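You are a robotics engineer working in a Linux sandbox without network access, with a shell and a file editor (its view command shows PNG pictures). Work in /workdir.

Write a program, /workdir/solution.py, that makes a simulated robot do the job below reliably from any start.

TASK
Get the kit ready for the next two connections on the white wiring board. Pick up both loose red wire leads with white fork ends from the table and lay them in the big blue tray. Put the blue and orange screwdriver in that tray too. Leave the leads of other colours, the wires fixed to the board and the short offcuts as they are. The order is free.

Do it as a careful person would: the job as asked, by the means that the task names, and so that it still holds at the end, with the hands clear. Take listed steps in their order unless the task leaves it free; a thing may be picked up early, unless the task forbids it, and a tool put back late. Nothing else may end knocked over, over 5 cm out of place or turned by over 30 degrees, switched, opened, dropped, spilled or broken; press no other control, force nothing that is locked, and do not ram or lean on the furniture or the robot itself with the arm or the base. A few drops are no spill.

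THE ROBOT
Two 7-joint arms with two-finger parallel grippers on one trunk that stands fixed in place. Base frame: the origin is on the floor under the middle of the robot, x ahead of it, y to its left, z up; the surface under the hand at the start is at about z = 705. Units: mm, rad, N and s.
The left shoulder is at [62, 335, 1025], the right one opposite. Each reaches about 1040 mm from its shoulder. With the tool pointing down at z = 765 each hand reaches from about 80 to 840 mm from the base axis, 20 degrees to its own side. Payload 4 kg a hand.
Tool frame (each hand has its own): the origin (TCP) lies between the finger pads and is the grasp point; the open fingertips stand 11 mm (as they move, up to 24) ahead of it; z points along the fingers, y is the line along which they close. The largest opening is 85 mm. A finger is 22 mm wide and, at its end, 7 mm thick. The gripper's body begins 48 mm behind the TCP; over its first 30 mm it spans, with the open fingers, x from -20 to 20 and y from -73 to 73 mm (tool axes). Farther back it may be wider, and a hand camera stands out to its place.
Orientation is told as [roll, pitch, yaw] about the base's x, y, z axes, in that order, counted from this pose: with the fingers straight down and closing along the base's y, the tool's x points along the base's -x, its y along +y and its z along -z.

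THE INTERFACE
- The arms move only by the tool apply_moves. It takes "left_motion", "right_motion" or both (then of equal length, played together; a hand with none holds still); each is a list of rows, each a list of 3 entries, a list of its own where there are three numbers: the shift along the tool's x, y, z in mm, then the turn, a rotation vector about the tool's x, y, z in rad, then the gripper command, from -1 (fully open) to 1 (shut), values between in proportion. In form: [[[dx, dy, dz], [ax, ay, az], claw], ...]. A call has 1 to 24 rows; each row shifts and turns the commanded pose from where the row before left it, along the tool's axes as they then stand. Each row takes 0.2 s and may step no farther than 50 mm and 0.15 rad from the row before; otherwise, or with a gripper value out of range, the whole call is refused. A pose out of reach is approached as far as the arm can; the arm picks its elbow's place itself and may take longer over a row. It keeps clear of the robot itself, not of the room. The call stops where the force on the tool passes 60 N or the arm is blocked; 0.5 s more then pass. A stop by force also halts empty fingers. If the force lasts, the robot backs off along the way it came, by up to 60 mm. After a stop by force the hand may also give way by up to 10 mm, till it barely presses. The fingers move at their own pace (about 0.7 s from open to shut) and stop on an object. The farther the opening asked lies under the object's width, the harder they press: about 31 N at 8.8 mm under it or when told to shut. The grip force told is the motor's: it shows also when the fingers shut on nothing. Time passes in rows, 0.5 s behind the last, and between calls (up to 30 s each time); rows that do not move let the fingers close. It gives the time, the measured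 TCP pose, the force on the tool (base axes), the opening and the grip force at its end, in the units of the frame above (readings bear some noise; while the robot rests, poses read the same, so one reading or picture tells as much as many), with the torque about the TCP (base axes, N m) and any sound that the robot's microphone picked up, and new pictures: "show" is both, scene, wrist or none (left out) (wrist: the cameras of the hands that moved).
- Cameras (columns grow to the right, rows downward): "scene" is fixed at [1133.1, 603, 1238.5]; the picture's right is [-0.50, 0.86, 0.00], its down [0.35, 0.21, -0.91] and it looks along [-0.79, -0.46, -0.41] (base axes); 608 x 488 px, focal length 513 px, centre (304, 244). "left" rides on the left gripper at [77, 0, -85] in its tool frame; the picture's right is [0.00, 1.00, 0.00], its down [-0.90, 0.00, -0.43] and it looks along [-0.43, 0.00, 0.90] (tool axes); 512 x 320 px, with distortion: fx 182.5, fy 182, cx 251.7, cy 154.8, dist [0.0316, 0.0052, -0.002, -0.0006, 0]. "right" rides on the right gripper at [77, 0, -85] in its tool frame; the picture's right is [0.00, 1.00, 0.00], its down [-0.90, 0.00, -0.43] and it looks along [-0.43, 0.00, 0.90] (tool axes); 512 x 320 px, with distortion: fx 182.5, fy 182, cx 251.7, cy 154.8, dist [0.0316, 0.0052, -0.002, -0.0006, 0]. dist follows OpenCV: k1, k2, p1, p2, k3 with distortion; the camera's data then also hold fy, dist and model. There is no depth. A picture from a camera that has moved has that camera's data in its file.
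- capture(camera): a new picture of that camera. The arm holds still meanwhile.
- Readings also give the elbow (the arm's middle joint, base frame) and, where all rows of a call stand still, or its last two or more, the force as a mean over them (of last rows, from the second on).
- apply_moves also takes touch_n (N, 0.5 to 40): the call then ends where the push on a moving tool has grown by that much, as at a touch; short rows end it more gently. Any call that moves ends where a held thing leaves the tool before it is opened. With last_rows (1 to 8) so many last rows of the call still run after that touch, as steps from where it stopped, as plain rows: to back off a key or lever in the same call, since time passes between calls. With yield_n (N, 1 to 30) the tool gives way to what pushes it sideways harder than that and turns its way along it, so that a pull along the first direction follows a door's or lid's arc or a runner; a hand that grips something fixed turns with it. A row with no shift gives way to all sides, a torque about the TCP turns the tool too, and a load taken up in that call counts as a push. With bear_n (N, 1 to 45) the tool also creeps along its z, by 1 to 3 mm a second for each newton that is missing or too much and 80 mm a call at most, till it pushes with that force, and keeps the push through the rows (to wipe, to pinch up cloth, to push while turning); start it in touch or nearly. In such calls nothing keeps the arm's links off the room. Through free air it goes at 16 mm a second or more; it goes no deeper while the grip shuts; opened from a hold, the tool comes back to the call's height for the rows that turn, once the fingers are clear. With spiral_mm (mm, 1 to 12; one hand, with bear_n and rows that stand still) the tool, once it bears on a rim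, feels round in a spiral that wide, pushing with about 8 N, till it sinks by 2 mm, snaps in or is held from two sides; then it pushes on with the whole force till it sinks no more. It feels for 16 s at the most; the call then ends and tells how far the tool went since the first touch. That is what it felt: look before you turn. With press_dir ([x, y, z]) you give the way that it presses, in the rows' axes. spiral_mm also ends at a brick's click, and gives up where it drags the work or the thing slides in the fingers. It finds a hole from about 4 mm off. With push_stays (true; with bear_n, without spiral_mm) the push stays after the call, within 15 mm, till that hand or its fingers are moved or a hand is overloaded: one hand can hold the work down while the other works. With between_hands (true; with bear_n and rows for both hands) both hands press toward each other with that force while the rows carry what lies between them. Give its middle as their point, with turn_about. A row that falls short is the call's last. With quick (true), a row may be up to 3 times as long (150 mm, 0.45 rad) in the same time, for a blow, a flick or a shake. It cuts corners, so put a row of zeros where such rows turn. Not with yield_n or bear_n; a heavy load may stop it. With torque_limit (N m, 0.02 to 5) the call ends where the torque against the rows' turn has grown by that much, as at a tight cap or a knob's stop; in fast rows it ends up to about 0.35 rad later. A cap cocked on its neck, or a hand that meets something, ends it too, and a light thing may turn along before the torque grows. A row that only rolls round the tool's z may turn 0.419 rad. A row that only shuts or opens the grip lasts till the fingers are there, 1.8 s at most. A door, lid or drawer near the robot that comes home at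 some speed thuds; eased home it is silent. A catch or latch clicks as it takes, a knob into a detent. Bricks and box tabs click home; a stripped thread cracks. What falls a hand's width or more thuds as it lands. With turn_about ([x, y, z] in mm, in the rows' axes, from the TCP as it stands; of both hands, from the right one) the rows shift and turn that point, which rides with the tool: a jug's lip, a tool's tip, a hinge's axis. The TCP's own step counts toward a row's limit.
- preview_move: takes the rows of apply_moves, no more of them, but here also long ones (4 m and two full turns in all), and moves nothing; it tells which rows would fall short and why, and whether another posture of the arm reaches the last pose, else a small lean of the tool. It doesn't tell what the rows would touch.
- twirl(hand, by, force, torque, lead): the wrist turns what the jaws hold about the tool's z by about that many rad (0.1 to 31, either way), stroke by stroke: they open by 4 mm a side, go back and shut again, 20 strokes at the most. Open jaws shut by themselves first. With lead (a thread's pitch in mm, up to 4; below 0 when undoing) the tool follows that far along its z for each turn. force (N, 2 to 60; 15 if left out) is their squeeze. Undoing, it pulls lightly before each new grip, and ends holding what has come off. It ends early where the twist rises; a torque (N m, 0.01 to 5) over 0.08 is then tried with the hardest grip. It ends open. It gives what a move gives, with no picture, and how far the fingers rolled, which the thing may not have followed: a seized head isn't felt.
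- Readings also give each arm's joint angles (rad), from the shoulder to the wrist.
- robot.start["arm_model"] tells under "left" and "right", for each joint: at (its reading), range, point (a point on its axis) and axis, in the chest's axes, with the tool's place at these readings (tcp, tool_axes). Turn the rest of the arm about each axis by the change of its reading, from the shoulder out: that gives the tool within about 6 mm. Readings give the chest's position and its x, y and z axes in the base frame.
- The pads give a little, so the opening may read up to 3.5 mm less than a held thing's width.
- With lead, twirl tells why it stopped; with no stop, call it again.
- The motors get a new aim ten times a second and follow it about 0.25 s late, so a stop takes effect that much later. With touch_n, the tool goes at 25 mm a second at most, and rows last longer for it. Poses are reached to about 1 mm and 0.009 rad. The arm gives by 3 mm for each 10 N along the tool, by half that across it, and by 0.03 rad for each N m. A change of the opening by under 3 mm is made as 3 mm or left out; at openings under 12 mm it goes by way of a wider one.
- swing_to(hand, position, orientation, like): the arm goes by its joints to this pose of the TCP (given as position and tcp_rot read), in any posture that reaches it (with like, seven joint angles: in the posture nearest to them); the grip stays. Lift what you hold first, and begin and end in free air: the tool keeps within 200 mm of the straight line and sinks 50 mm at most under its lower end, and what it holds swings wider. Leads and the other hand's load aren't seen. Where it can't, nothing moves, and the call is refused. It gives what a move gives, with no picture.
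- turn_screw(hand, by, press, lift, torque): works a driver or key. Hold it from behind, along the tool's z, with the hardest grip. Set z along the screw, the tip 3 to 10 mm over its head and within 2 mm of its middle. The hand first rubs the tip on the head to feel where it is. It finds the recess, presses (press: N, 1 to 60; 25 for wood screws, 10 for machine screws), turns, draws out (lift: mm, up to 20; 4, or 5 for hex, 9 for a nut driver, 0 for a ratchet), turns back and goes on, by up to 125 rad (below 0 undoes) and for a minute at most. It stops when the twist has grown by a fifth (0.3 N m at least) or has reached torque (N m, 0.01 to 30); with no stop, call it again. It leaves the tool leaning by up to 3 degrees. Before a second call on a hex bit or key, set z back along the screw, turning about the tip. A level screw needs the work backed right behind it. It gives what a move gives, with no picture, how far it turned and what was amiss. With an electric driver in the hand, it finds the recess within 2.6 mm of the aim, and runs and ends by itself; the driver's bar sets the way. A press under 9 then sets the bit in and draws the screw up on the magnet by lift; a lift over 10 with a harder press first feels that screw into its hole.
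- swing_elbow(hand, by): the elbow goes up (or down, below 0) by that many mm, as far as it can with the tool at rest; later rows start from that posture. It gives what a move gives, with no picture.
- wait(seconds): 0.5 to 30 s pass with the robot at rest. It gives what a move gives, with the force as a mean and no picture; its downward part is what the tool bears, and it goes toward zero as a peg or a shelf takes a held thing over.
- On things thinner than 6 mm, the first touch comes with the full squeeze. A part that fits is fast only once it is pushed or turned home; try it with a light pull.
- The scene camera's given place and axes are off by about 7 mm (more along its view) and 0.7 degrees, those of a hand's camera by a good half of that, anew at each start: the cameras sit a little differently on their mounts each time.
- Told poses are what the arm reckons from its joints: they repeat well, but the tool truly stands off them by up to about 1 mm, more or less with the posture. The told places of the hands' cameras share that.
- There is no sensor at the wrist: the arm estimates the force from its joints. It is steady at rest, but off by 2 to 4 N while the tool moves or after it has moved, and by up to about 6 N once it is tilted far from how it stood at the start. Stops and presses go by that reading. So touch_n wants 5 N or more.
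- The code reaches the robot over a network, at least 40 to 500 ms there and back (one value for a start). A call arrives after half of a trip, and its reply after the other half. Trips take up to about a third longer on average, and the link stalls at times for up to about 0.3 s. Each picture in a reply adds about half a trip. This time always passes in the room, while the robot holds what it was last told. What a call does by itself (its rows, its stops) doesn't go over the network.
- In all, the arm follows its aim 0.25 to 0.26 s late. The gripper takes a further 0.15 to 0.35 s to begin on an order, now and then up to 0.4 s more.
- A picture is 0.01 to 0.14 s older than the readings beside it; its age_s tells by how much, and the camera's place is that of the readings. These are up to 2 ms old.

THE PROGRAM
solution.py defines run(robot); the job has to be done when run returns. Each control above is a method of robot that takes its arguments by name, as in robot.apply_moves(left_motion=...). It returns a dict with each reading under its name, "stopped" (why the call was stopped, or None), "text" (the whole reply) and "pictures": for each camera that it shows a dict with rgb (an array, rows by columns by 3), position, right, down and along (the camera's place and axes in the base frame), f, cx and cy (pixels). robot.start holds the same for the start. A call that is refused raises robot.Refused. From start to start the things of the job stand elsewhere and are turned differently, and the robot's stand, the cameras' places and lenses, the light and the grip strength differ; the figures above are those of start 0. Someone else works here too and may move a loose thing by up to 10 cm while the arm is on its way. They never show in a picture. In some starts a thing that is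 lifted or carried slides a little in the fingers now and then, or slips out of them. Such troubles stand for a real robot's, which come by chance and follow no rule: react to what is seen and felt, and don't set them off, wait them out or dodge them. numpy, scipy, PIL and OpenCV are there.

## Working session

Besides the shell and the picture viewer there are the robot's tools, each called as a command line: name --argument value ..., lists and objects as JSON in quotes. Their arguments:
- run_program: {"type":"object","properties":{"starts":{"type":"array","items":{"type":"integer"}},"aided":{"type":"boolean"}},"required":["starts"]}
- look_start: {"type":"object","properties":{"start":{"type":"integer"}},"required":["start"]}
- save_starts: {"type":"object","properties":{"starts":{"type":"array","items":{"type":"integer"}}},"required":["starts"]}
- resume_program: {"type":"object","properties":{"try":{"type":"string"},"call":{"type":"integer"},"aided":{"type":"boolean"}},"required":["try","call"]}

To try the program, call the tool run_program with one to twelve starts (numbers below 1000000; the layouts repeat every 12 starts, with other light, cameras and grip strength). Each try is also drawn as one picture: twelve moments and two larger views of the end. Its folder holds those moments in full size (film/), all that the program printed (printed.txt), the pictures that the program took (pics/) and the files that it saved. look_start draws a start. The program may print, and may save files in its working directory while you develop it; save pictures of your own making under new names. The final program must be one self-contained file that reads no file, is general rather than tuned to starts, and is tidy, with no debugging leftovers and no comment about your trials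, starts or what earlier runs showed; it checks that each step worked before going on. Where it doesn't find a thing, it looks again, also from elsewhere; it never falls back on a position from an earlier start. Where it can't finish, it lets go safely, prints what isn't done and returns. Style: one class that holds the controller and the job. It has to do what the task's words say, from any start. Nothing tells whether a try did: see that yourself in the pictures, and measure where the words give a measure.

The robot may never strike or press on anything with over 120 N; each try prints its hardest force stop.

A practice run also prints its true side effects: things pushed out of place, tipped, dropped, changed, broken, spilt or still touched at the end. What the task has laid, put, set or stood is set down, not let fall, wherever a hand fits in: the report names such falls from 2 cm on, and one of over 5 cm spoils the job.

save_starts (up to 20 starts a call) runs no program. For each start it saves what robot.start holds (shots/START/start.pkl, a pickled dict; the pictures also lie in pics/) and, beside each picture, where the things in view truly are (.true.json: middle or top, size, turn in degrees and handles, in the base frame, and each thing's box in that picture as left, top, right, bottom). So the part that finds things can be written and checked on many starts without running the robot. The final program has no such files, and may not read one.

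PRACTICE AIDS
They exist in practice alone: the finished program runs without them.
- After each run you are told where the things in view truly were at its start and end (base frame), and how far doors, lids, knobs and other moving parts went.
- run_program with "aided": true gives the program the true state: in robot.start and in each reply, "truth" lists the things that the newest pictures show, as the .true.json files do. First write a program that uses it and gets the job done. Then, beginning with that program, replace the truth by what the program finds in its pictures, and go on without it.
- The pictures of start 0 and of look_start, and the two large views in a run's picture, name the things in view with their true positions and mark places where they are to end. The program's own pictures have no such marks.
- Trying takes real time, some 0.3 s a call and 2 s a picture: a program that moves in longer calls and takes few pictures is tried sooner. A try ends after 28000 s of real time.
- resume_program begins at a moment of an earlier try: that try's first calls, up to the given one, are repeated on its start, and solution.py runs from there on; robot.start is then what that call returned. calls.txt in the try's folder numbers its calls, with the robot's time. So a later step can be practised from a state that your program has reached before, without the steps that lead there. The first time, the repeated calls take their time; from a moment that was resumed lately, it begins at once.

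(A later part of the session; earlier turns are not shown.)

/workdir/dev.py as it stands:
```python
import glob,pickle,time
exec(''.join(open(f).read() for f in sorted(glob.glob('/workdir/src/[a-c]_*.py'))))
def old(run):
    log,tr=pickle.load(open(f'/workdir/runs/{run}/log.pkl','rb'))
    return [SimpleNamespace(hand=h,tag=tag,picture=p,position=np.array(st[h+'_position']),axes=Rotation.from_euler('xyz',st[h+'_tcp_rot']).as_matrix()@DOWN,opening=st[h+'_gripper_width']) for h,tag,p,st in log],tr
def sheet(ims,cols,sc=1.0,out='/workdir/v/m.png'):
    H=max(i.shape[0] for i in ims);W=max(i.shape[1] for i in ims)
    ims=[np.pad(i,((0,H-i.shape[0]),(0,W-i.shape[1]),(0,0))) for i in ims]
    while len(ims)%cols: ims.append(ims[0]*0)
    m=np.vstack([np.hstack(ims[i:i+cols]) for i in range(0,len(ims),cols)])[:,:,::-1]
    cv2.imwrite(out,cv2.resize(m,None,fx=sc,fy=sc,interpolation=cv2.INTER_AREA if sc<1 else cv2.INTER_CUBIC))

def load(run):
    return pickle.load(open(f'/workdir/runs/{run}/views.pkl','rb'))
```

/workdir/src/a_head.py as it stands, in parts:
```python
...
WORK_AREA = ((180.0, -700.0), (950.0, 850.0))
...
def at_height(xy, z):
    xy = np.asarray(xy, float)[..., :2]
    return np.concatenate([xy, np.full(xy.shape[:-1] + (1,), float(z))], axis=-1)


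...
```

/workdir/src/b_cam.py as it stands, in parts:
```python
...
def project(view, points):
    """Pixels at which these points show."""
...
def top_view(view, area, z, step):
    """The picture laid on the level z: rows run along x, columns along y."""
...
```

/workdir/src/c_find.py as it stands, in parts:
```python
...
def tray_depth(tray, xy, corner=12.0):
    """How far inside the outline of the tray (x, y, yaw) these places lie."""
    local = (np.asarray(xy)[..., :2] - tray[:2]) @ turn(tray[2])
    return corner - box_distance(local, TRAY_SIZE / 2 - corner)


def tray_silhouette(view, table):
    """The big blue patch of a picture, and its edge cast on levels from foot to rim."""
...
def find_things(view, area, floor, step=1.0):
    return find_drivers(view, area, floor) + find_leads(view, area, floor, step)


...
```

run_program --starts '[31,32,33,34,37,40]'

```text
start 31: the program ran to its end; ended at 445 s after 222 calls; force stops 0; side effects: none; picture: runs/008_start31/film.png
truly, at the start (base frame, mm): fork lead middle [604.0, 51.0, 709.0], turned 15.0 degrees; lead tray middle [418.0, -15.0, 720.0], turned 73.0 degrees; cross-head screwdriver middle [609.0, -362.0, 719.0], turned -31.0 degrees; right brass pad middle [651.0, 366.0, 749.0], slid to 0.0 (shut 0.0, open 0.0); left brass pad middle [651.0, 410.0, 749.0], slid to 0.0 (shut 0.0, open 0.0); red wire length middle [588.0, -2.0, 711.0], turned to 0.0 degrees (shut 0.0, open 110.0); test button middle [691.0, 407.0, 752.0], slid to -0.0 (shut 0.0, open 3.0); red wire length middle [610.0, 26.0, 710.0], turned to 0.0 degrees (shut 0.0, open 110.0); red wire length middle [575.0, 54.0, 709.0], turned to 0.1 degrees (shut 0.0, open 110.0); tester relay base middle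 [685.0, 452.0, 760.0], slid to 0.0 (shut 0.0, open 0.0); board wire middle [783.0, -81.0, 770.0], turned 90.0 degrees; plug-in relay middle [785.0, -133.0, 767.0], turned 90.0 degrees; short clear terminal cover middle [771.0, -77.0, 750.0], turned 90.0 degrees; relay tester middle [685.0, 440.0, 726.0], turned 90.0 degrees; blue wire length middle [743.0, 185.0, 707.0], turned to 0.0 degrees (shut 0.0, open 110.0); yellow wire length middle [801.0, -112.0, 771.0], turned to -0.0 degrees (shut 0.0, open 110.0)
truly, at the end (base frame, mm): fork lead middle [437.0, 80.0, 710.0], turned -22.0 degrees; lead tray middle [418.0, -15.0, 720.0], turned 73.0 degrees; fork lead middle [369.0, -41.0, 713.0], turned 161.0 degrees; cross-head screwdriver middle [457.0, -35.0, 722.0], turned 73.0 degrees; tester dial middle [689.0, 489.0, 757.0], turned to -0.0 degrees (shut 0.0, open 80.0); nine volt battery middle [656.0, 707.0, 715.0], turned 94.0 degrees; spares tray middle [685.0, 650.0, 717.0], turned 90.0 degrees; left brass pad middle [674.0, 396.0, 749.0], slid to 0.0 (shut 0.0, open 0.0); tester relay base middle [714.0, 432.0, 760.0], slid to 0.0 (shut 0.0, open 0.0); right brass pad middle [666.0, 353.0, 749.0], slid to 0.0 (shut 0.0, open 0.0); nine volt battery middle [758.0, 475.0, 773.0], turned 81.0 degrees; scrap tray middle [675.0, 795.0, 719.0], turned 90.0 degrees; relay tester middle [712.0, 420.0, 726.0], turned 81.0 degrees; test button middle [713.0, 386.0, 752.0], slid to -0.0 (shut 0.0, open 3.0); battery holder middle [758.0, 475.0, 753.0], slid to 0.0 (shut 0.0, open 0.0)
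truly, parts that move: right brass pad slides from 0 (shut) to 0 (open) mm: 0 at the start, 0 to 0 on the way, 0 at the end; left brass pad slides from 0 (shut) to 0 (open) mm: 0 at the start, 0 to 0 on the way, 0 at the end; red wire length turns from 0 (shut) to 110 (open) degrees: 0 at the start, -0.6 to 0 on the way, -0.6 at the end; test button slides from 0 (shut) to 3 (open) mm: -0 at the start, -0 to -0 on the way, -0 at the end; red wire length turns from 0 (shut) to 110 (open) degrees: 0 at the start, 0 to 0 on the way, 0 at the end; red wire length turns from 0 (shut) to 110 (open) degrees: 0.1 at the start, 0.1 to 0.1 on the way, 0.1 at the end; tester relay base slides from 0 (shut) to 0 (open) mm: 0 at the start, 0 to 0 on the way, 0 at the end; blue wire length turns from 0 (shut) to 110 (open) degrees: 0 at the start, 0 to 0 on the way, 0 at the end
Looking for the lead again: the lead is no longer where it was
Looking for the lead again: no place in the tray was found for the lead
Looking for the lead again: no place in the tray was found for the lead
Looking for the lead again: no place in the tray was found for the lead
Looking for the lead again: no place in the tray was found for the lead
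Both red leads and the screwdriver lie in the tray.

start 32: the program ran to its end; ended at 168 s after 82 calls; force stops 0; side effects: none; picture: runs/008_start32/film.png
truly, at the start (base frame, mm): fork lead middle [712.0, 127.0, 709.0], turned 122.0 degrees; lead tray middle [485.0, -41.0, 720.0], turned 163.0 degrees; fork lead middle [535.0, 492.0, 708.0], turned 16.0 degrees; cross-head screwdriver middle [418.0, -402.0, 719.0], turned 167.0 degrees; long clear terminal cover middle [767.0, -205.0, 750.0], turned 90.0 degrees; plug-in relay middle [785.0, -83.0, 767.0], turned 90.0 degrees; board wire middle [806.0, -159.0, 766.0], turned 90.0 degrees; plug-in relay middle [785.0, -271.0, 767.0], turned 90.0 degrees; fourth rear relay base middle [785.0, -139.0, 738.0], slid to -0.0 (shut 0.0, open 0.0); fifth rear relay base middle [785.0, -109.0, 738.0], slid to -0.0 (shut 0.0, open 0.0); sixth rear relay base middle [785.0, -83.0, 739.0], slid to 0.0 (shut 0.0, open 0.0); board wire middle [809.0, -215.0, 757.0], turned 90.0 degrees; seventh rear relay base middle [785.0, -56.0, 738.0], slid to -0.0 (shut 0.0, open 0.0); right brass pad middle [651.0, 416.0, 749.0], slid to 0.0 (shut 0.0, open 0.0); board wire middle [817.0, -208.0, 760.0], turned 90.0 degrees; blue wire length middle [815.0, -181.0, 751.0], turned to 0.0 degrees (shut 0.0, open 110.0)
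truly, at the end (base frame, mm): fork lead middle [548.0, -40.0, 710.0], turned 157.0 degrees; lead tray middle [485.0, -41.0, 720.0], turned 163.0 degrees; fork lead middle [413.0, -2.0, 710.0], turned -84.0 degrees; cross-head screwdriver middle [481.0, -84.0, 722.0], turned 163.0 degrees; left brass pad middle [651.0, 460.0, 749.0], slid to 0.0 (shut 0.0, open 0.0); tester relay base middle [685.0, 502.0, 760.0], slid to 0.0 (shut 0.0, open 0.0); nine volt battery middle [721.0, 552.0, 773.0], turned 90.0 degrees; right brass pad middle [651.0, 416.0, 749.0], slid to 0.0 (shut 0.0, open 0.0); test button middle [691.0, 457.0, 752.0], slid to -0.0 (shut 0.0, open 3.0); relay tester middle [685.0, 490.0, 726.0], turned 90.0 degrees; spares tray middle [685.0, 700.0, 717.0], turned 90.0 degrees
truly, parts that move: fourth rear relay base slides from 0 (shut) to 0 (open) mm: -0 at the start, -0 to -0 on the way, -0 at the end; fifth rear relay base slides from 0 (shut) to 0 (open) mm: -0 at the start, -0 to -0 on the way, -0 at the end; sixth rear relay base slides from 0 (shut) to 0 (open) mm: 0 at the start, 0 to 0 on the way, 0 at the end; seventh rear relay base slides from 0 (shut) to 0 (open) mm: -0 at the start, -0 to -0 on the way, -0 at the end; right brass pad slides from 0 (shut) to 0 (open) mm: 0 at the start, 0 to 0 on the way, 0 at the end; blue wire length turns from 0 (shut) to 110 (open) degrees: 0 at the start, 0 to 0 on the way, 0 at the end; red wire length turns from 0 (shut) to 110 (open) degrees: 0 at the start, 0 to 0 on the way, 0 at the end; red wire length turns from 0 (shut) to 110 (open) degrees: 0 at the start, 0 to 0 on the way, 0 at the end
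Both red leads and the screwdriver lie in the tray.

start 33: the program ran to its end; ended at 176 s after 79 calls; force stops 0; side effects: none; picture: runs/008_start33/film.png
truly, at the start (base frame, mm): fork lead middle [581.0, 127.0, 709.0], turned -5.0 degrees; lead tray middle [426.0, 70.0, 720.0], turned 104.0 degrees; fork lead middle [414.0, 519.0, 708.0], turned -160.0 degrees; cross-head screwdriver middle [398.0, -198.0, 719.0], turned -69.0 degrees; red wire length middle [548.0, 83.0, 711.0], turned to 0.0 degrees (shut 0.0, open 110.0); board wire middle [783.0, -81.0, 770.0], turned 90.0 degrees; red wire length middle [578.0, 101.0, 710.0], turned to 0.0 degrees (shut 0.0, open 110.0); plug-in relay middle [785.0, -133.0, 767.0], turned 90.0 degrees; red wire length middle [445.0, 468.0, 710.0], turned to 0.0 degrees (shut 0.0, open 110.0); yellow wire length middle [801.0, -113.0, 771.0], turned to -0.0 degrees (shut 0.0, open 110.0); red wire length middle [416.0, 482.0, 708.0], turned to -0.0 degrees (shut 0.0, open 110.0); seventh rear relay base middle [785.0, -107.0, 738.0], slid to -0.0 (shut 0.0, open 0.0); eighth rear relay base middle [785.0, -49.0, 738.0], slid to -0.0 (shut 0.0, open 0.0); sixth rear relay base middle [785.0, -133.0, 739.0], slid to 0.0 (shut 0.0, open 0.0); red wire length middle [555.0, 140.0, 709.0], turned to 0.1 degrees (shut 0.0, open 110.0); blue wire length middle [802.0, -171.0, 767.0], turned to -0.0 degrees (shut 0.0, open 110.0)
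truly, at the end (base frame, mm): fork lead middle [460.0, 179.0, 711.0], turned 7.0 degrees; lead tray middle [426.0, 70.0, 720.0], turned 104.0 degrees; fork lead middle [490.0, 0.0, 710.0], turned 28.0 degrees; cross-head screwdriver middle [391.0, 44.0, 722.0], turned -76.0 degrees; tester relay base middle [685.0, 452.0, 760.0], slid to 0.0 (shut 0.0, open 0.0); left brass pad middle [651.0, 410.0, 749.0], slid to 0.0 (shut 0.0, open 0.0); nine volt battery middle [656.0, 707.0, 715.0], turned 94.0 degrees; nine volt battery middle [721.0, 502.0, 773.0], turned 90.0 degrees; spares tray middle [685.0, 650.0, 717.0], turned 90.0 degrees; right brass pad middle [651.0, 366.0, 749.0], slid to 0.0 (shut 0.0, open 0.0); relay tester middle [685.0, 440.0, 726.0], turned 90.0 degrees; test button middle [691.0, 407.0, 752.0], slid to -0.0 (shut 0.0, open 3.0); scrap tray middle [675.0, 795.0, 719.0], turned 90.0 degrees
truly, parts that move: red wire length turns from 0 (shut) to 110 (open) degrees: 0 at the start, 0 to 0 on the way, 0 at the end; red wire length turns from 0 (shut) to 110 (open) degrees: 0 at the start, 0 to 0 on the way, 0 at the end; red wire length turns from 0 (shut) to 110 (open) degrees: 0 at the start, 0 to 0 on the way, 0 at the end; yellow wire length turns from 0 (shut) to 110 (open) degrees: -0 at the start, -0 to -0 on the way, 0 at the end; red wire length turns from 0 (shut) to 110 (open) degrees: -0 at the start, -0 to 0.1 on the way, 0.1 at the end; seventh rear relay base slides from 0 (shut) to 0 (open) mm: -0 at the start, -0 to -0 on the way, -0 at the end; eighth rear relay base slides from 0 (shut) to 0 (open) mm: -0 at the start, -0 to -0 on the way, -0 at the end; sixth rear relay base slides from 0 (shut) to 0 (open) mm: 0 at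 the start, 0 to 0 on the way, 0 at the end
Both red leads and the screwdriver lie in the tray.

start 34: the program ran to its end; ended at 164 s after 85 calls; force stops 0; side effects: none; picture: runs/008_start34/film.png
truly, at the start (base frame, mm): fork lead middle [642.0, 74.0, 709.0], turned 57.0 degrees; lead tray middle [394.0, -94.0, 720.0], turned 91.0 degrees; fork lead middle [409.0, 285.0, 708.0], turned -19.0 degrees; cross-head screwdriver middle [393.0, -352.0, 719.0], turned -160.0 degrees; red wire length middle [618.0, 58.0, 709.0], turned to 0.1 degrees (shut 0.0, open 110.0); red wire length middle [663.0, 60.0, 710.0], turned to 0.0 degrees (shut 0.0, open 110.0); blue wire length middle [693.0, 185.0, 707.0], turned to 0.0 degrees (shut 0.0, open 110.0); right brass pad middle [601.0, 366.0, 749.0], slid to 0.0 (shut 0.0, open 0.0); black wire length middle [704.0, 122.0, 707.0], turned to 0.0 degrees (shut 0.0, open 110.0); red wire length middle [430.0, 316.0, 708.0], turned to -0.0 degrees (shut 0.0, open 110.0); red wire length middle [665.0, 25.0, 711.0], turned to 0.0 degrees (shut 0.0, open 110.0); red wire length middle [377.0, 277.0, 707.0], turned to 0.0 degrees (shut 0.0, open 110.0); blue wire length middle [717.0, 160.0, 707.0], turned to 0.0 degrees (shut 0.0, open 110.0); black wire length middle [731.0, 99.0, 709.0], turned to 0.0 degrees (shut 0.0, open 110.0); red wire length middle [416.0, 344.0, 710.0], turned to 0.0 degrees (shut 0.0, open 110.0); yellow wire length middle [737.0, 201.0, 707.0], turned to 0.0 degrees (shut 0.0, open 110.0)
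truly, at the end (base frame, mm): fork lead middle [348.0, 3.0, 711.0], turned 84.0 degrees; lead tray middle [394.0, -94.0, 720.0], turned 91.0 degrees; fork lead middle [346.0, -159.0, 710.0], turned -154.0 degrees; cross-head screwdriver middle [436.0, -111.0, 721.0], turned -90.0 degrees; tester relay base middle [635.0, 452.0, 760.0], slid to 0.0 (shut 0.0, open 0.0); nine volt battery middle [671.0, 502.0, 773.0], turned 90.0 degrees; spares tray middle [635.0, 650.0, 717.0], turned 90.0 degrees; relay tester middle [635.0, 440.0, 726.0], turned 90.0 degrees; right brass pad middle [601.0, 366.0, 749.0], slid to 0.0 (shut 0.0, open 0.0); scrap tray middle [625.0, 795.0, 719.0], turned 90.0 degrees
truly, parts that move: red wire length turns from 0 (shut) to 110 (open) degrees: 0.1 at the start, 0.1 to 0.1 on the way, 0.1 at the end; red wire length turns from 0 (shut) to 110 (open) degrees: 0 at the start, 0 to 0 on the way, 0 at the end; blue wire length turns from 0 (shut) to 110 (open) degrees: 0 at the start, 0 to 0 on the way, 0 at the end; right brass pad slides from 0 (shut) to 0 (open) mm: 0 at the start, 0 to 0 on the way, 0 at the end; black wire length turns from 0 (shut) to 110 (open) degrees: 0 at the start, 0 to 0 on the way, 0 at the end; red wire length turns from 0 (shut) to 110 (open) degrees: -0 at the start, -0 to -0 on the way, -0 at the end; red wire length turns from 0 (shut) to 110 (open) degrees: 0 at the start, -0.3 to 0 on the way, -0.3 at the end; red wire length turns from 0 (shut) to 110 (open) degrees: 0 at the start, 0 to 0 on the way, 0 at the end
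Both red leads and the screwdriver lie in the tray.

start 37: the program ran to its end; ended at 168 s after 81 calls; force stops 0; side effects: none; picture: runs/008_start37/film.png
truly, at the start (base frame, mm): fork lead middle [665.0, 105.0, 709.0], turned 38.0 degrees; lead tray middle [328.0, -34.0, 720.0], turned 80.0 degrees; fork lead middle [355.0, 213.0, 708.0], turned -24.0 degrees; cross-head screwdriver middle [402.0, -323.0, 719.0], turned -57.0 degrees; right brass pad middle [601.0, 366.0, 749.0], slid to 0.0 (shut 0.0, open 0.0); red wire length middle [379.0, 241.0, 708.0], turned to -0.0 degrees (shut 0.0, open 110.0); red wire length middle [367.0, 271.0, 710.0], turned to 0.0 degrees (shut 0.0, open 110.0); red wire length middle [637.0, 98.0, 709.0], turned to 0.1 degrees (shut 0.0, open 110.0); long clear terminal cover middle [717.0, -256.0, 750.0], turned 90.0 degrees; left brass pad middle [601.0, 410.0, 749.0], slid to 0.0 (shut 0.0, open 0.0); red wire length middle [323.0, 207.0, 707.0], turned to 0.0 degrees (shut 0.0, open 110.0); plug-in relay middle [735.0, -321.0, 767.0], turned 90.0 degrees; blue wire length middle [693.0, 184.0, 707.0], turned to 0.0 degrees (shut 0.0, open 110.0); test button middle [641.0, 407.0, 752.0], slid to -0.0 (shut 0.0, open 3.0); plug-in relay middle [735.0, -133.0, 767.0], turned 90.0 degrees; board wire middle [756.0, -210.0, 766.0], turned 90.0 degrees
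truly, at the end (base frame, mm): fork lead middle [293.0, 75.0, 710.0], turned 76.0 degrees; lead tray middle [328.0, -34.0, 720.0], turned 80.0 degrees; fork lead middle [277.0, -71.0, 710.0], turned 174.0 degrees; cross-head screwdriver middle [368.0, -47.0, 721.0], turned 80.0 degrees; tester relay base middle [635.0, 452.0, 760.0], slid to 0.0 (shut 0.0, open 0.0); nine volt battery middle [671.0, 502.0, 773.0], turned 90.0 degrees; spares tray middle [635.0, 650.0, 717.0], turned 90.0 degrees; relay tester middle [635.0, 440.0, 726.0], turned 90.0 degrees; scrap tray middle [625.0, 795.0, 719.0], turned 90.0 degrees
truly, parts that move: right brass pad slides from 0 (shut) to 0 (open) mm: 0 at the start, 0 to 0 on the way, 0 at the end; red wire length turns from 0 (shut) to 110 (open) degrees: -0 at the start, -0.3 to -0 on the way, -0.3 at the end; red wire length turns from 0 (shut) to 110 (open) degrees: 0 at the start, 0 to 0 on the way, 0 at the end; red wire length turns from 0 (shut) to 110 (open) degrees: 0.1 at the start, 0.1 to 0.5 on the way, 0.5 at the end; left brass pad slides from 0 (shut) to 0 (open) mm: 0 at the start, 0 to 0 on the way, 0 at the end; red wire length turns from 0 (shut) to 110 (open) degrees: 0 at the start, 0 to 0 on the way, 0 at the end; blue wire length turns from 0 (shut) to 110 (open) degrees: 0 at the start, 0 to 0 on the way, 0 at the end; test button slides from 0 (shut) to 3 (open) mm: -0 at the start, -0 to -0 on the way, -0 at the end
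Both red leads and the screwdriver lie in the tray.

start 40: the program ran to its end; ended at 178 s after 80 calls; force stops 0; side effects: none; picture: runs/008_start40/film.png
truly, at the start (base frame, mm): fork lead middle [705.0, 82.0, 709.0], turned -155.0 degrees; lead tray middle [547.0, -121.0, 720.0], turned -77.0 degrees; fork lead middle [395.0, 409.0, 708.0], turned 120.0 degrees; cross-head screwdriver middle [368.0, -437.0, 719.0], turned -86.0 degrees; long clear terminal cover middle [767.0, -306.0, 750.0], turned 90.0 degrees; plug-in relay middle [785.0, -183.0, 767.0], turned 90.0 degrees; plug-in relay middle [785.0, -371.0, 767.0], turned 90.0 degrees; board wire middle [806.0, -260.0, 766.0], turned 90.0 degrees; blue wire length middle [802.0, -221.0, 767.0], turned to -0.0 degrees (shut 0.0, open 110.0); fourth rear relay base middle [785.0, -240.0, 738.0], slid to -0.0 (shut 0.0, open 0.0); black wire length middle [805.0, -216.0, 761.0], turned to -0.0 degrees (shut 0.0, open 110.0); board wire middle [809.0, -315.0, 757.0], turned 90.0 degrees; fifth rear relay base middle [785.0, -210.0, 738.0], slid to -0.0 (shut 0.0, open 0.0); board wire middle [783.0, -131.0, 770.0], turned 90.0 degrees; plug-in relay middle [785.0, -418.0, 767.0], turned 90.0 degrees; board wire middle [817.0, -308.0, 760.0], turned 90.0 degrees
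truly, at the end (base frame, mm): fork lead middle [549.0, -61.0, 711.0], turned -162.0 degrees; lead tray middle [547.0, -121.0, 720.0], turned -77.0 degrees; fork lead middle [615.0, -181.0, 710.0], turned 47.0 degrees; cross-head screwdriver middle [507.0, -149.0, 721.0], turned -77.0 degrees; nine volt battery middle [656.0, 657.0, 715.0], turned 94.0 degrees; spares tray middle [685.0, 600.0, 717.0], turned 90.0 degrees; nine volt battery middle [721.0, 452.0, 773.0], turned 90.0 degrees; tester relay base middle [685.0, 402.0, 760.0], slid to 0.0 (shut 0.0, open 0.0); left brass pad middle [651.0, 360.0, 749.0], slid to 0.0 (shut 0.0, open 0.0); scrap tray middle [675.0, 745.0, 719.0], turned 90.0 degrees; relay tester middle [685.0, 390.0, 726.0], turned 90.0 degrees; test button middle [691.0, 357.0, 752.0], slid to -0.0 (shut 0.0, open 3.0); right brass pad middle [651.0, 316.0, 749.0], slid to 0.0 (shut 0.0, open 0.0)
truly, parts that move: blue wire length turns from 0 (shut) to 110 (open) degrees: -0 at the start, -0 to 0.8 on the way, 0.8 at the end; fourth rear relay base slides from 0 (shut) to 0 (open) mm: -0 at the start, -0 to -0 on the way, -0 at the end; black wire length turns from 0 (shut) to 110 (open) degrees: -0 at the start, -0 to -0 on the way, -0 at the end; fifth rear relay base slides from 0 (shut) to 0 (open) mm: -0 at the start, -0 to -0 on the way, -0 at the end; red wire length turns from 0 (shut) to 110 (open) degrees: 0 at the start, 0 to 0 on the way, 0 at the end; red wire length turns from 0 (shut) to 110 (open) degrees: -0 at the start, -0.8 to -0 on the way, -0.8 at the end; red wire length turns from 0 (shut) to 110 (open) degrees: 0 at the start, 0 to 0 on the way, 0 at the end; tester dial turns from 0 (shut) to 80 (open) degrees: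 0 at the start, 0 to 0 on the way, 0 at the end
Both red leads and the screwdriver lie in the tray.
```

```bash
cd /workdir && cat > lg.sh <<'EOF'
# brief log
grep -v -E "lacking|choose_place|plan_way|survey|take_note" /workdir/runs/$1/log.txt | sed -E 's/ q \[[^]]*\]//; s/\{\},\[\[[^]]*\],\[[^]]*\]\],//; s/ \[\[speed,[0-9.]*\]\]//; s/\[\[speed,12.00\],\[feel,True\]\]/FEEL/; s/kind=//g; s/-> None //; s/amount=/a/g; s/whole=/w/g; s/score=/s/g; s/centre=//g; s/  +/ /g' | awk -v a=$2 -v b=$3 '$1>=a && $1<=b' | cut -c1-${4:-170}
EOF
bash lg.sh 008_start31 60 215; grep calibrate runs/008_start31/log.txt | cut -c1-200
```

```text
 63.0 look [right] #7 -> {} tip [364.4, -16.3, 843.4] w 85.1 
 63.0 find_tray [[{}],702.69] -> [413.58, -18.68, 1.29] 
 63.0 find_things [704.69,0.80] -> [{screwdriver [446.81, -72.34] a1.00 wTrue s0.95}] 
 63.0 fetch [lead] 
 63.0 move [right,[400.00,-580.00],270,-4.71] [[tilt,-0.40]] tip [399.1, -580.8, 973.9] w 85.1 
 67.7 move [left,[490,280],200,1.42,0.00] tip [488.8, 279.5, 905.0] w 85.1 
 74.9 move [left,[460,300],280,2.75,0.10] tip [458.5, 300.1, 985.3] w 85.1 
 78.5 move [left,[580,230],260,2.94,0.30] tip [579.2, 229.7, 964.6] w 85.1 
 80.7 move [left,[500,280],170,4.62,0.00] tip [499.6, 279.8, 875.2] w 85.1 
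 84.9 calibrate [[{opening=85.10},{opening=85.10},{opening=85.10},{opening=85.10}]] -> [[1.17, -1.82, -6.46, -0.0, -0.01, 0.0],705.47,416] 
 84.9 find_tray [[{},{},{},{}],705.47] -> [420.33, -15.07, 1.27] 
 84.9 find_things [705.47] -> [] 
 84.9 find_things [705.47] -> [{lead [455.52, -43.24] a0.68 wFalse s0.36}] 
 84.9 find_things [705.47] -> [{lead [607.78, 37.51] a0.93 wTrue s0.97},{lead [451.2, -42.86] a0.77 wFalse s0.40}] 
 84.9 find_things [705.47] -> [{lead [449.72, -52.39] a0.65 wFalse s0.21}] 
 84.9 inspect [left,lead,[607.27, 41.97]] 
 84.9 move [left,[588.26, -8.44, 798.65],93.19,4.35,0.20] tip [587.2, -9.3, 799.2] w 85.1 
 91.5 look [left] #12 -> {} tip [587.2, -9.3, 799.2] w 85.1 
 91.5 find_things [705.47,0.70] -> [{lead [607.16, 38.6] a0.96 wTrue s0.97}] 
 91.5 pick [left,{},{lead [607.16, 38.6] a0.96 wTrue s0.97}] 
 91.5 plan_lead_grip [{lead [607.16, 38.6] a0.96 wTrue s0.97},<(1291, 2)>,[],[420.33, -15.07, 1.27],[]] -> {cost=3.11 xy=[608.01, 20.15] line=-2.09 opening=22.00} 
 91.5 move [left,[608.01, 20.15],95.00,4.19] tip [607.0, 19.5, 800.8] w 21.6 
 93.7 move [left,[608.01, 20.15],45] tip [606.9, 20.3, 750.5] w 21.6 
 95.4 look [left] #13 -> {} tip [606.9, 20.3, 750.5] w 21.6 
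 95.4 last_shift [left,{lead [607.16, 38.6] a0.96 wTrue s0.97}] -> [0.5, 0.0] tip [606.9, 20.3, 750.5] w 21.6 
 95.4 move [left,[608.51, 20.15],18] tip [608.0, 20.3, 723.5] w 21.6 
 97.4 to_height [left,-18] FEEL -> True tip [607.5, 20.0, 706.4] w 21.6 
 100.2 set_fingers [left,0.00] tip [607.6, 20.0, 706.4] w 2.9 
 101.7 to_height [left,45.00] -> False tip [608.0, 19.6, 751.5] w 2.9 
 103.8 place [left,{lead}] 
 103.8 move [left,[422.69, 53.3],45.00,3.54] tip [422.3, 53.4, 751.4] w 3.2 
 106.7 look [left] #14 -> {} tip [422.3, 53.4, 751.4] w 3.2 
 106.7 tray_has_stayed [left] -> True tip [422.3, 53.4, 751.4] w 3.2 
 106.7 move [left,[422.69, 53.3],35.00,3.54] tip [422.3, 53.8, 740.8] w 2.9 
 108.3 to_height [left,-18] FEEL -> True tip [422.4, 53.1, 707.9] w 2.9 
 112.4 to_height [left,2.40] -> False tip [422.3, 52.9, 709.1] w 2.9 
 113.7 set_fingers [left,18.00] tip [422.4, 52.9, 709.1] w 18.0 
 115.0 to_height [left,42.80] -> False tip [422.8, 53.2, 748.9] w 18.0 
 117.1 look_in_tray [left,2] 
 117.1 move [left,[422.84, 53.22, 748.92],105.00] tip [422.6, 52.9, 811.3] w 18.0 
 118.8 move [left,[366.46, -15.02, 844.51],138.19,3.14,0.20] tip [366.0, -14.8, 844.8] w 85.1 
 120.7 look [left] #15 -> {} tip [366.0, -14.8, 844.8] w 85.1 
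 120.7 find_tray [[{}],705.47] -> [422.19, -13.06, 1.28] 
 120.7 find_things [707.47,0.80] -> [{screwdriver [446.89, -71.5] a1.00 wTrue s0.94},{lead [434.45, 69.15] a0.92 wTrue s0.99}] 
 120.7 fetch [lead] 
 120.7 move [left,[400.00,580.00],270,4.71] [[tilt,-0.40]] tip [399.5, 580.7, 975.2] w 85.1 
 125.4 inspect [right,lead,[800.5, -256.44]] 
 125.4 move [right,[761.86, -218.91, 798.41],93.19,-3.91,0.20] tip [761.1, -218.1, 798.3] w 85.1 
 129.1 look [right] #16 -> {} tip [761.1, -218.1, 798.3] w 85.1 
 129.1 find_things [702.69,0.70] -> [] 
 129.1 move [right,[750.3, -236.9, 943.41],238.19,-3.51,0.20] tip [750.0, -237.0, 943.4] w 85.1 
 131.4 look [right] #17 -> {} tip [750.0, -237.0, 943.4] w 85.1 
 131.4 find_things [702.69,0.70] -> [] 
 131.4 look [scene] #18 -> {} 
 131.4 find_tray [[{}],705.22] 
 131.4 find_things [705.22] -> [{screwdriver [394.38, -61.73] a1.00 wTrue s0.98},{lead [363.03, 67.3] a0.37 wFalse s0.20},{lead [777.95, -173.07] a0.40 wFalse s0.35}] 
 131.4 inspect [right,lead,[777.95, -173.07]] 
 131.4 move [right,[727.75, -153.52, 798.41],93.19,-3.51,0.20] tip [727.1, -153.2, 798.3] w 85.1 
 135.2 look [right] #19 -> {} tip [727.1, -153.2, 798.3] w 85.1 
 135.2 find_things [702.69,0.70] -> [{lead [843.63, -181.93] a0.65 wFalse s0.29}] 
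 135.2 move [right,[793.43, -162.38, 798.41],93.19,-3.51,0.20] tip [792.8, -162.5, 798.3] w 85.1 
 137.3 look [right] #20 -> {} tip [792.8, -162.5, 798.3] w 85.1 
 137.3 find_things [702.69,0.70] -> [{lead [828.53, -181.93] a0.59 wFalse s0.30}] 
 137.3 move [right,[820.66, -231.26, 796.75],91.52,-1.94,0.20] tip [820.0, -230.4, 796.6] w 85.1 
 141.5 look [right] #21 -> {} tip [820.0, -230.4, 796.6] w 85.1 
 141.5 find_things [702.69,0.70] -> [{lead [832.77, -187.6] a0.45 wFalse s0.43}] 
 141.5 pick [right,{},{lead [832.77, -187.6] a0.45 wFalse s0.43}] 
 141.5 plan_lead_grip [{lead [832.77, -187.6] a0.45 wFalse s0.43},<(13040, 2)>,<(3515, 2)>,[422.19, -13.06, 1.28],[]] -> {cost=2.67 xy=[832.22, -194.28] line=1.71 opening
 141.5 move [right,[832.22, -194.28],95.00,-1.43] tip [832.5, -193.7, 800.7] w 22.0 
 144.1 move [right,[832.22, -194.28],45] tip [832.8, -193.2, 756.3] w 22.3 
 147.1 look [right] #22 -> {} tip [832.8, -193.2, 756.3] w 22.3 
 147.1 last_shift [right,{lead [832.77, -187.6] a0.45 wFalse s0.43}] RAISED the lead is no longer where it was
 141.5 pick [right,{},{lead [832.77, -187.6] a0.45 wFalse s0.43}] RAISED the lead is no longer where it was
 147.1 free_hand [right] 
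 147.1 move [right,[832.79, -193.21, 756.34],105.00] tip [832.9, -192.9, 811.0] w 22.0 
 150.2 fetch [lead] 
 150.2 inspect [right,lead,[832.79, -193.21]] 
 150.2 move [right,[799.78, -235.79, 798.41],93.19,-2.23,0.20] tip [799.8, -235.7, 798.6] w 85.1 
 152.7 look [right] #23 -> {} tip [799.8, -235.7, 798.6] w 85.1 
 152.7 find_things [702.69,0.70] -> [{lead [831.94, -185.7] a0.46 wFalse s0.40}] 
 152.7 move [right,[793.94, -151.29, 797.29],92.06,-3.80,0.20] tip [793.8, -151.3, 796.8] w 85.1 
 157.0 look [right] #24 -> {} tip [793.8, -151.3, 796.8] w 85.1 
 157.0 find_things [702.69,0.70] -> [{lead [829.85, -177.67] a0.68 wFalse s0.31}] 
 157.0 look [scene] #25 -> {} 
 157.0 find_tray [[{}],705.22] 
 157.0 find_things [705.22] -> [{screwdriver [395.29, -59.83] a1.00 wTrue s0.96},{lead [370.66, 69.33] a0.56 wFalse s0.31}] 
 157.0 move [right,[400.00,-580.00],270,-4.71] [[tilt,-0.40]] tip [398.1, -579.8, 974.1] w 85.1 
 162.7 inspect [left,lead,[370.66, 69.33]] 
 162.7 move [left,[341.38, 24.11, 799.51],93.19,4.14,0.20] tip [340.5, 23.9, 799.1] w 85.1 
 166.7 look [left] #26 -> {} tip [340.5, 23.9, 799.1] w 85.1 
 166.7 find_things [705.47,0.70] -> [{lead [434.64, 68.29] a0.92 wTrue s0.98}] 
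 166.7 move [left,[341.36, 24.12, 944.51],238.19,4.14,0.20] tip [340.9, 24.2, 945.5] w 85.1 
 169.1 look [left] #27 -> {} tip [340.9, 24.2, 945.5] w 85.1 
 169.1 find_things [705.47,0.70] -> [] 
 169.1 move [left,[630.67, 134.81, 904.51],198.19,4.14,0.20] tip [631.1, 135.8, 904.3] w 85.1 
 172.4 look [left] #28 -> {} tip [631.1, 135.8, 904.3] w 85.1 
 172.4 find_tray [[{}],705.47] 
 172.4 find_things [705.47] -> [{lead [448.26, -41.97] a0.70 wFalse s0.37}] 
 172.4 move [left,[370.65, 134.82, 904.51],198.19,4.14,0.20] tip [370.0, 134.7, 905.0] w 85.1 
 175.7 look [left] #29 -> {} tip [370.0, 134.7, 905.0] w 85.1 
 175.7 find_tray [[{}],705.47] 
 175.7 find_things [705.47] -> [] 
 175.7 move [left,[370.63, 474.84, 904.51],198.19,4.14,0.20] tip [369.4, 475.5, 904.4] w 85.1 
 179.3 look [left] #30 -> {} tip [369.4, 475.5, 904.4] w 85.1 
 179.3 find_tray [[{}],705.47] 
 179.3 find_things [705.47] -> [{lead [305.4, 545.23] a0.99 wTrue s0.97}] 
 179.3 inspect [left,lead,[305.4, 545.23]] 
 179.3 move [left,[317.34, 492.7, 799.51],93.19,4.94,0.20] tip [316.8, 492.6, 800.0] w 85.1 
 182.7 look [left] #31 -> {} tip [316.8, 492.6, 800.0] w 85.1 
 182.7 find_things [705.47,0.70] -> [{lead [305.72, 544.87] a1.02 wTrue s0.97}] 
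 182.7 pick [left,{},{lead [305.72, 544.87] a1.02 wTrue s0.97}] 
 182.7 plan_lead_grip [{lead [305.72, 544.87] a1.02 wTrue s0.97},<(529, 2)>,[],[422.19, -13.06, 1.28],[]] -> {cost=1.49 xy=[300.1, 544.26] line=1.11 opening=22.00} 
 182.7 move [left,[300.1, 544.26],95.00,4.25] tip [299.5, 543.7, 801.4] w 22.3 
 185.5 move [left,[300.1, 544.26],45] tip [300.1, 543.9, 751.4] w 22.3 
 187.2 look [left] #32 -> {} tip [300.1, 543.9, 751.4] w 22.3 
 187.2 last_shift [left,{lead [305.72, 544.87] a1.02 wTrue s0.97}] -> [0.0, 0.5] tip [300.1, 543.9, 751.4] w 22.3 
 187.2 move [left,[300.1, 544.76],18] tip [299.9, 544.6, 724.6] w 22.3 
 189.2 to_height [left,-18] FEEL -> True tip [299.7, 544.9, 705.8] w 22.3 
 192.0 set_fingers [left,0.00] tip [299.7, 544.9, 705.9] w 2.9 
 193.5 to_height [left,45.00] -> False tip [299.7, 545.3, 750.5] w 2.9 
 195.6 place [left,{lead}] 
 195.6 move [left,[385.74, -70.96],45.00,1.28] tip [384.7, -71.2, 749.2] w 2.9 
 203.2 look [left] #33 -> {} tip [384.7, -71.2, 749.2] w 2.9 
 203.2 look [right] #34 -> {} tip [398.6, -579.2, 974.5] w 85.1 
 203.2 find_tray [[{},{}],705.47] 
 203.2 look [scene] #35 -> {} 
 203.2 find_tray [[{},{},{}],705.47] 
 203.2 move [left,[384.68, -71.22, 749.22],105.00] tip [383.5, -71.4, 810.0] w 2.9 
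 206.1 move [left,[437.89, 38.47, 923.91],218.19,1.28,0.20] tip [437.4, 39.0, 923.2] w 2.9 
 208.0 look [left] #36 -> {} tip [437.4, 39.0, 923.2] w 2.9 
 208.0 find_tray [[{},{}],705.47] 
 203.2 tray_has_stayed [left] -> False tip [437.4, 39.0, 923.2] w 2.9 
 208.0 move [left,[299.7, 545.31],105.00,4.25] tip [299.2, 546.1, 810.0] w 2.9 
 195.6 place [left,{lead}] RAISED no place in the tray was found for the lead
 214.9 free_hand [left] 
 214.9 to_height [left,-18] FEEL -> True tip [298.3, 545.5, 705.8] w 3.2 
  22.8     calibrate [[{opening=85.10},{opening=85.10},{opening=85.10},{opening=85.10}]]  -> [[-1.15, -0.74, 3.13, -0.01, -0.0, -0.0],702.69,277]  
  84.9     calibrate [[{opening=85.10},{opening=85.10},{opening=85.10},{opening=85.10}]]  -> [[1.17, -1.82, -6.46, -0.0, -0.01, 0.0],705.47,416]  
```

View /workdir/runs/008_start31/film.png

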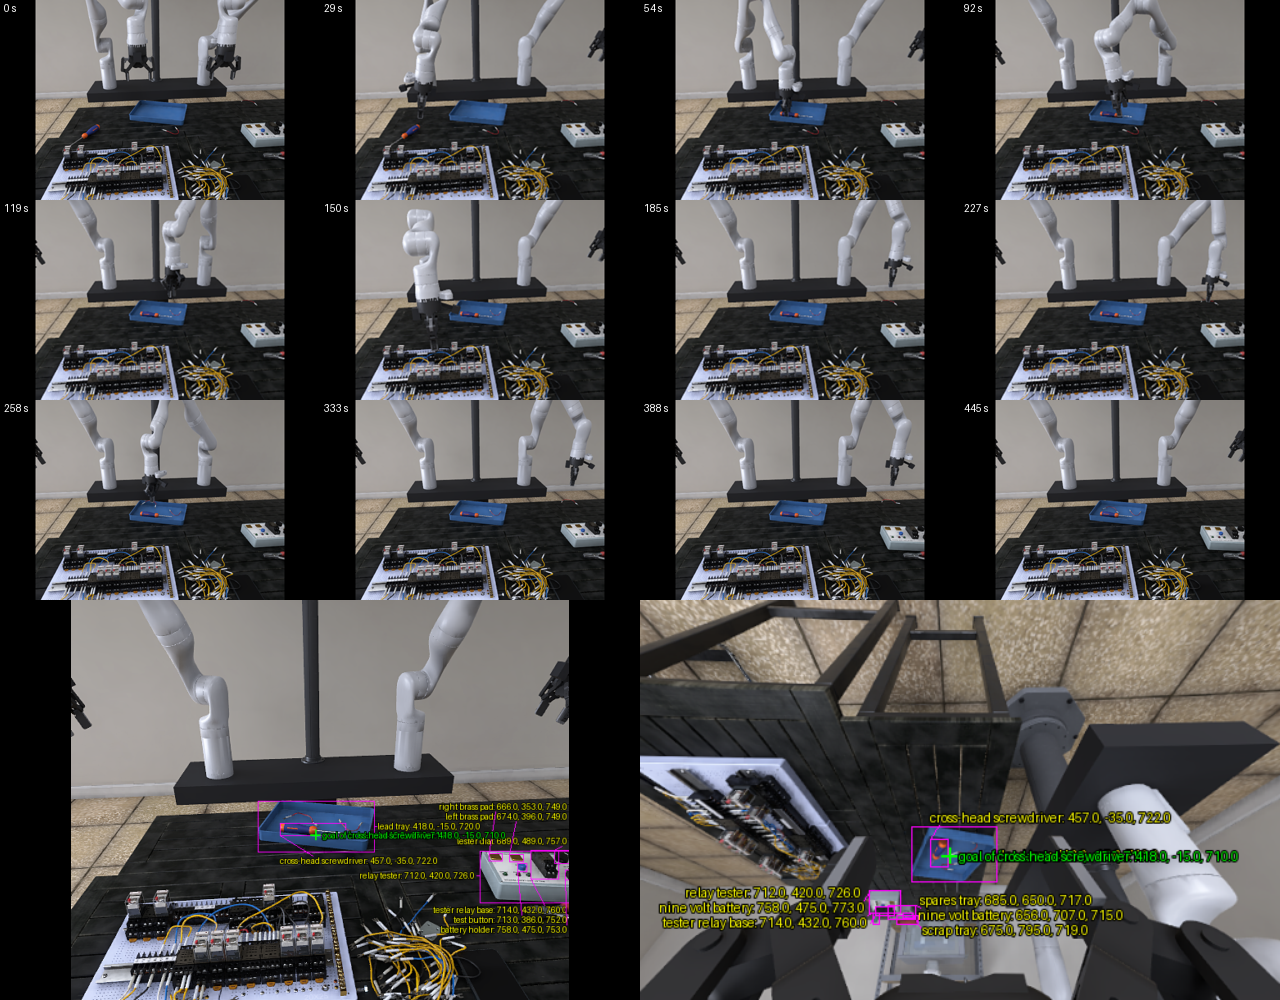

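```bash
cd /workdir && cat > show.py <<'EOF'
# python3 show.py cols run:i,j,k ...   views with tray silhouette and things
from dev import *
import sys
ims=[]
for arg in sys.argv[2:]:
    run,idx=arg.split(':'); views,arms,tray,cont=load(run)
    for i in eval('['+idx+']'):
        v=views[i][2]; hull,o=tray_silhouette(v,705)
        im=v.rgb.copy()
        if tray is not None and o.shape[1]:
            for p,d in zip(project(v,at_height(o[0],705)),np.abs(tray_depth(tray,o).max(axis=0))): cv2.circle(im,(int(p[0]),int(p[1])),1,(255,255,0) if d<8 else (255,0,0))
        for t in find_things(v,WORK_AREA,705):
            p=project(v,at_height(t.outline[::5],708))
            for q in p: cv2.circle(im,(int(q[0]),int(q[1])),0,(0,255,0))
            cv2.putText(im,f'{t.score:.2f}',(int(p[0][0]),int(p[0][1])),0,0.4,(0,255,0))
        cv2.putText(im,f'{run} #{i}',(2,12),0,0.45,(0,255,0)); ims.append(im)
sheet(ims,int(sys.argv[1]),1.0)
EOF
python3 show.py 2 008_start31:19,21,33,36,10,29
```

```text
(no output)
```

View /workdir/v/m.png

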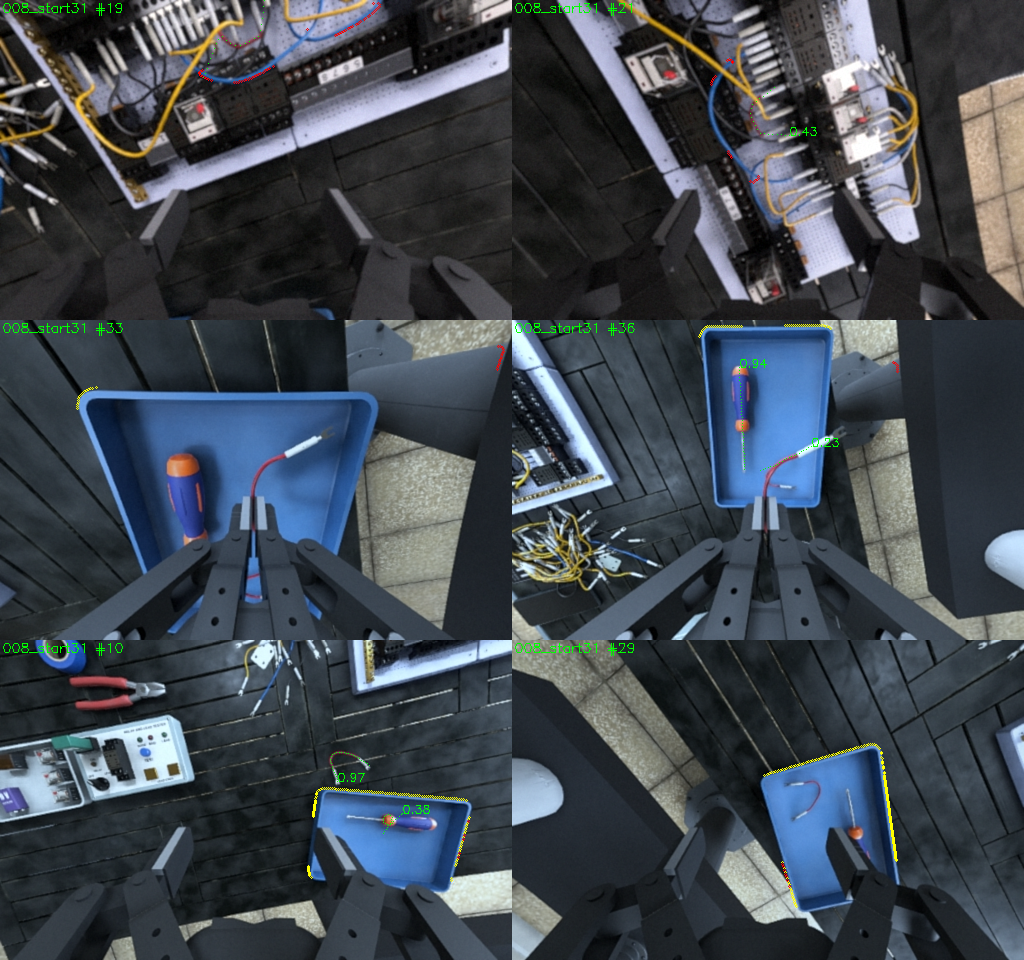

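```bash
cd /workdir && cat > t5.py <<'EOF'
from dev import *
import os
for run in sorted(os.listdir('runs')):
    if run<'006': continue
    views,arms,tray,cont=load(run)
    sv=[(t,v) for t,c,v in views if c=='survey']
    for t in sorted({t for t,v in sv}):
        vs=[v for tt,v in sv if tt==t]
        G=[];T=[];B=[]
        for v in vs:
            im=cv2.GaussianBlur(v.rgb.astype(np.float32),(0,0),2)
            G.append(im[290:,200:310].reshape(-1,3))
            top=top_view(v,((330,-380),(580,560)),705,3.0); tim=cv2.GaussianBlur(top.rgb.astype(np.float32),(0,0),1)
            d=tray_depth(tray,top.xy)
            T.append(tim[top.seen&(d<-40)]); B.append(tim[top.seen&(d>35)])
        G,T,B=(np.vstack(x) for x in (G,T,B))
        f=lambda X:np.median(X/(X[:,1:2]+1e-3),axis=0)[::2]
        print(run,'R' if t<50 else 'L','grip',f(G).round(2),int(np.median(G[:,1])),'table',f(T).round(2),int(np.median(T[:,1])),'tray',f(B).round(2),int(np.median(B[:,1])),'| tray/grip',(f(B)/f(G)).round(2),'tray/table',(f(B)/f(T)).round(2))
EOF
python3 t5.py
```

```text
006_start11 R grip [1.11 0.9 ] 56 table [1.06 0.88] 45 tray [0.69 1.31] 161 | tray/grip [0.62 1.47] tray/table [0.65 1.5 ]
006_start11 L grip [1.08 0.96] 56 table [1.04 0.92] 51 tray [0.74 1.31] 169 | tray/grip [0.69 1.36] tray/table [0.71 1.42]
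006_start2 R grip [1.11 0.94] 68 table [1.04 0.94] 32 tray [0.69 1.41] 130 | tray/grip [0.62 1.5 ] tray/table [0.66 1.51]
006_start2 L grip [1.1 1. ] 55 table [1.06 0.97] 57 tray [0.77 1.34] 179 | tray/grip [0.7  1.35] tray/table [0.72 1.39]
007_start24 R grip [1.03 0.97] 67 table [0.98 0.97] 47 tray [0.64 1.45] 137 | tray/grip [0.62 1.5 ] tray/table [0.65 1.49]
007_start24 L grip [1.04 0.99] 66 table [0.99 0.97] 52 tray [0.72 1.36] 167 | tray/grip [0.7  1.37] tray/table [0.73 1.4 ]
007_start25 R grip [1.06 1.02] 37 table [1.01 0.97] 39 tray [0.64 1.49] 113 | tray/grip [0.61 1.46] tray/table [0.64 1.54]
007_start25 L grip [1.1  0.97] 59 table [1.07 0.93] 50 tray [0.79 1.32] 161 | tray/grip [0.71 1.36] tray/table [0.74 1.42]
007_start27 R grip [1.08 1.01] 35 table [1.05 0.95] 36 tray [0.66 1.45] 105 | tray/grip [0.61 1.44] tray/table [0.63 1.53]
007_start27 L grip [1.06 1.01] 59 table [1.03 0.96] 46 tray [0.75 1.37] 147 | tray/grip [0.71 1.35] tray/table [0.72 1.42]
007_start28 R grip [1.11 0.99] 47 table [1.07 0.94] 31 tray [0.69 1.44] 111 | tray/grip [0.62 1.45] tray/table [0.64 1.52]
007_start28 L grip [1.06 0.99] 63 table [1.04 0.94] 47 tray [0.76 1.34] 160 | tray/grip [0.71 1.35] tray/table [0.73 1.42]
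007_start29 R grip [1.13 0.94] 33 table [1.09 0.91] 33 tray [0.68 1.42] 101 | tray/grip [0.6  1.51] tray/table [0.62 1.56]
007_start29 L grip [1.12 0.98] 57 table [1.07 0.96] 51 tray [0.78 1.36] 152 | tray/grip [0.7  1.39] tray/table [0.73 1.41]
007_start30 R grip [1.13 0.91] 54 table [1.1  0.92] 38 tray [0.67 1.44] 106 | tray/grip [0.6  1.59] tray/table [0.61 1.56]
007_start30 L grip [1.08 0.95] 62 table [1.06 0.91] 49 tray [0.76 1.33] 154 | tray/grip [0.7 1.4] tray/table [0.72 1.46]
008_start31 R grip [1.06 1.02] 64 table [1.01 0.98] 32 tray [0.64 1.5 ] 103 | tray/grip [0.61 1.48] tray/table [0.63 1.53]
008_start31 L grip [0.86 1.14] 48 table [0.82 1.09] 36 tray [0.66 1.49] 136 | tray/grip [0.77 1.3 ] tray/table [0.8  1.36]
008_start32 R grip [1.07 1.  ] 34 table [1.01 0.96] 36 tray [0.66 1.46] 116 | tray/grip [0.61 1.46] tray/table [0.65 1.53]
008_start32 L grip [1.03 0.99] 63 table [0.99 0.95] 48 tray [0.71 1.36] 164 | tray/grip [0.69 1.38] tray/table [0.72 1.43]
008_start33 R grip [1.09 0.99] 47 table [1.04 0.96] 40 tray [0.67 1.43] 123 | tray/grip [0.61 1.44] tray/table [0.64 1.49]
008_start33 L grip [1.07 0.98] 67 table [1.04 0.94] 51 tray [0.75 1.34] 163 | tray/grip [0.7  1.37] tray/table [0.71 1.41]
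008_start34 R grip [1.08 0.99] 30 table [1.03 0.96] 31 tray [0.66 1.44] 110 | tray/grip [0.61 1.46] tray/table [0.64 1.51]
008_start34 L grip [1.06 0.98] 53 table [1.02 0.95] 45 tray [0.76 1.34] 148 | tray/grip [0.72 1.37] tray/table [0.75 1.41]
008_start37 R grip [1.08 0.98] 45 table [1.02 0.97] 41 tray [0.65 1.46] 123 | tray/grip [0.6  1.49] tray/table [0.64 1.51]
008_start37 L grip [1.02 0.96] 56 table [0.97 0.93] 50 tray [0.75 1.31] 148 | tray/grip [0.74 1.37] tray/table [0.77 1.41]
008_start40 R grip [1.11 0.95] 34 table [1.06 0.89] 33 tray [0.68 1.38] 120 | tray/grip [0.62 1.46] tray/table [0.65 1.54]
008_start40 L grip [1.07 0.93] 133 table [1.01 0.91] 46 tray [0.75 1.3 ] 161 | tray/grip [0.7  1.39] tray/table [0.74 1.42]
```

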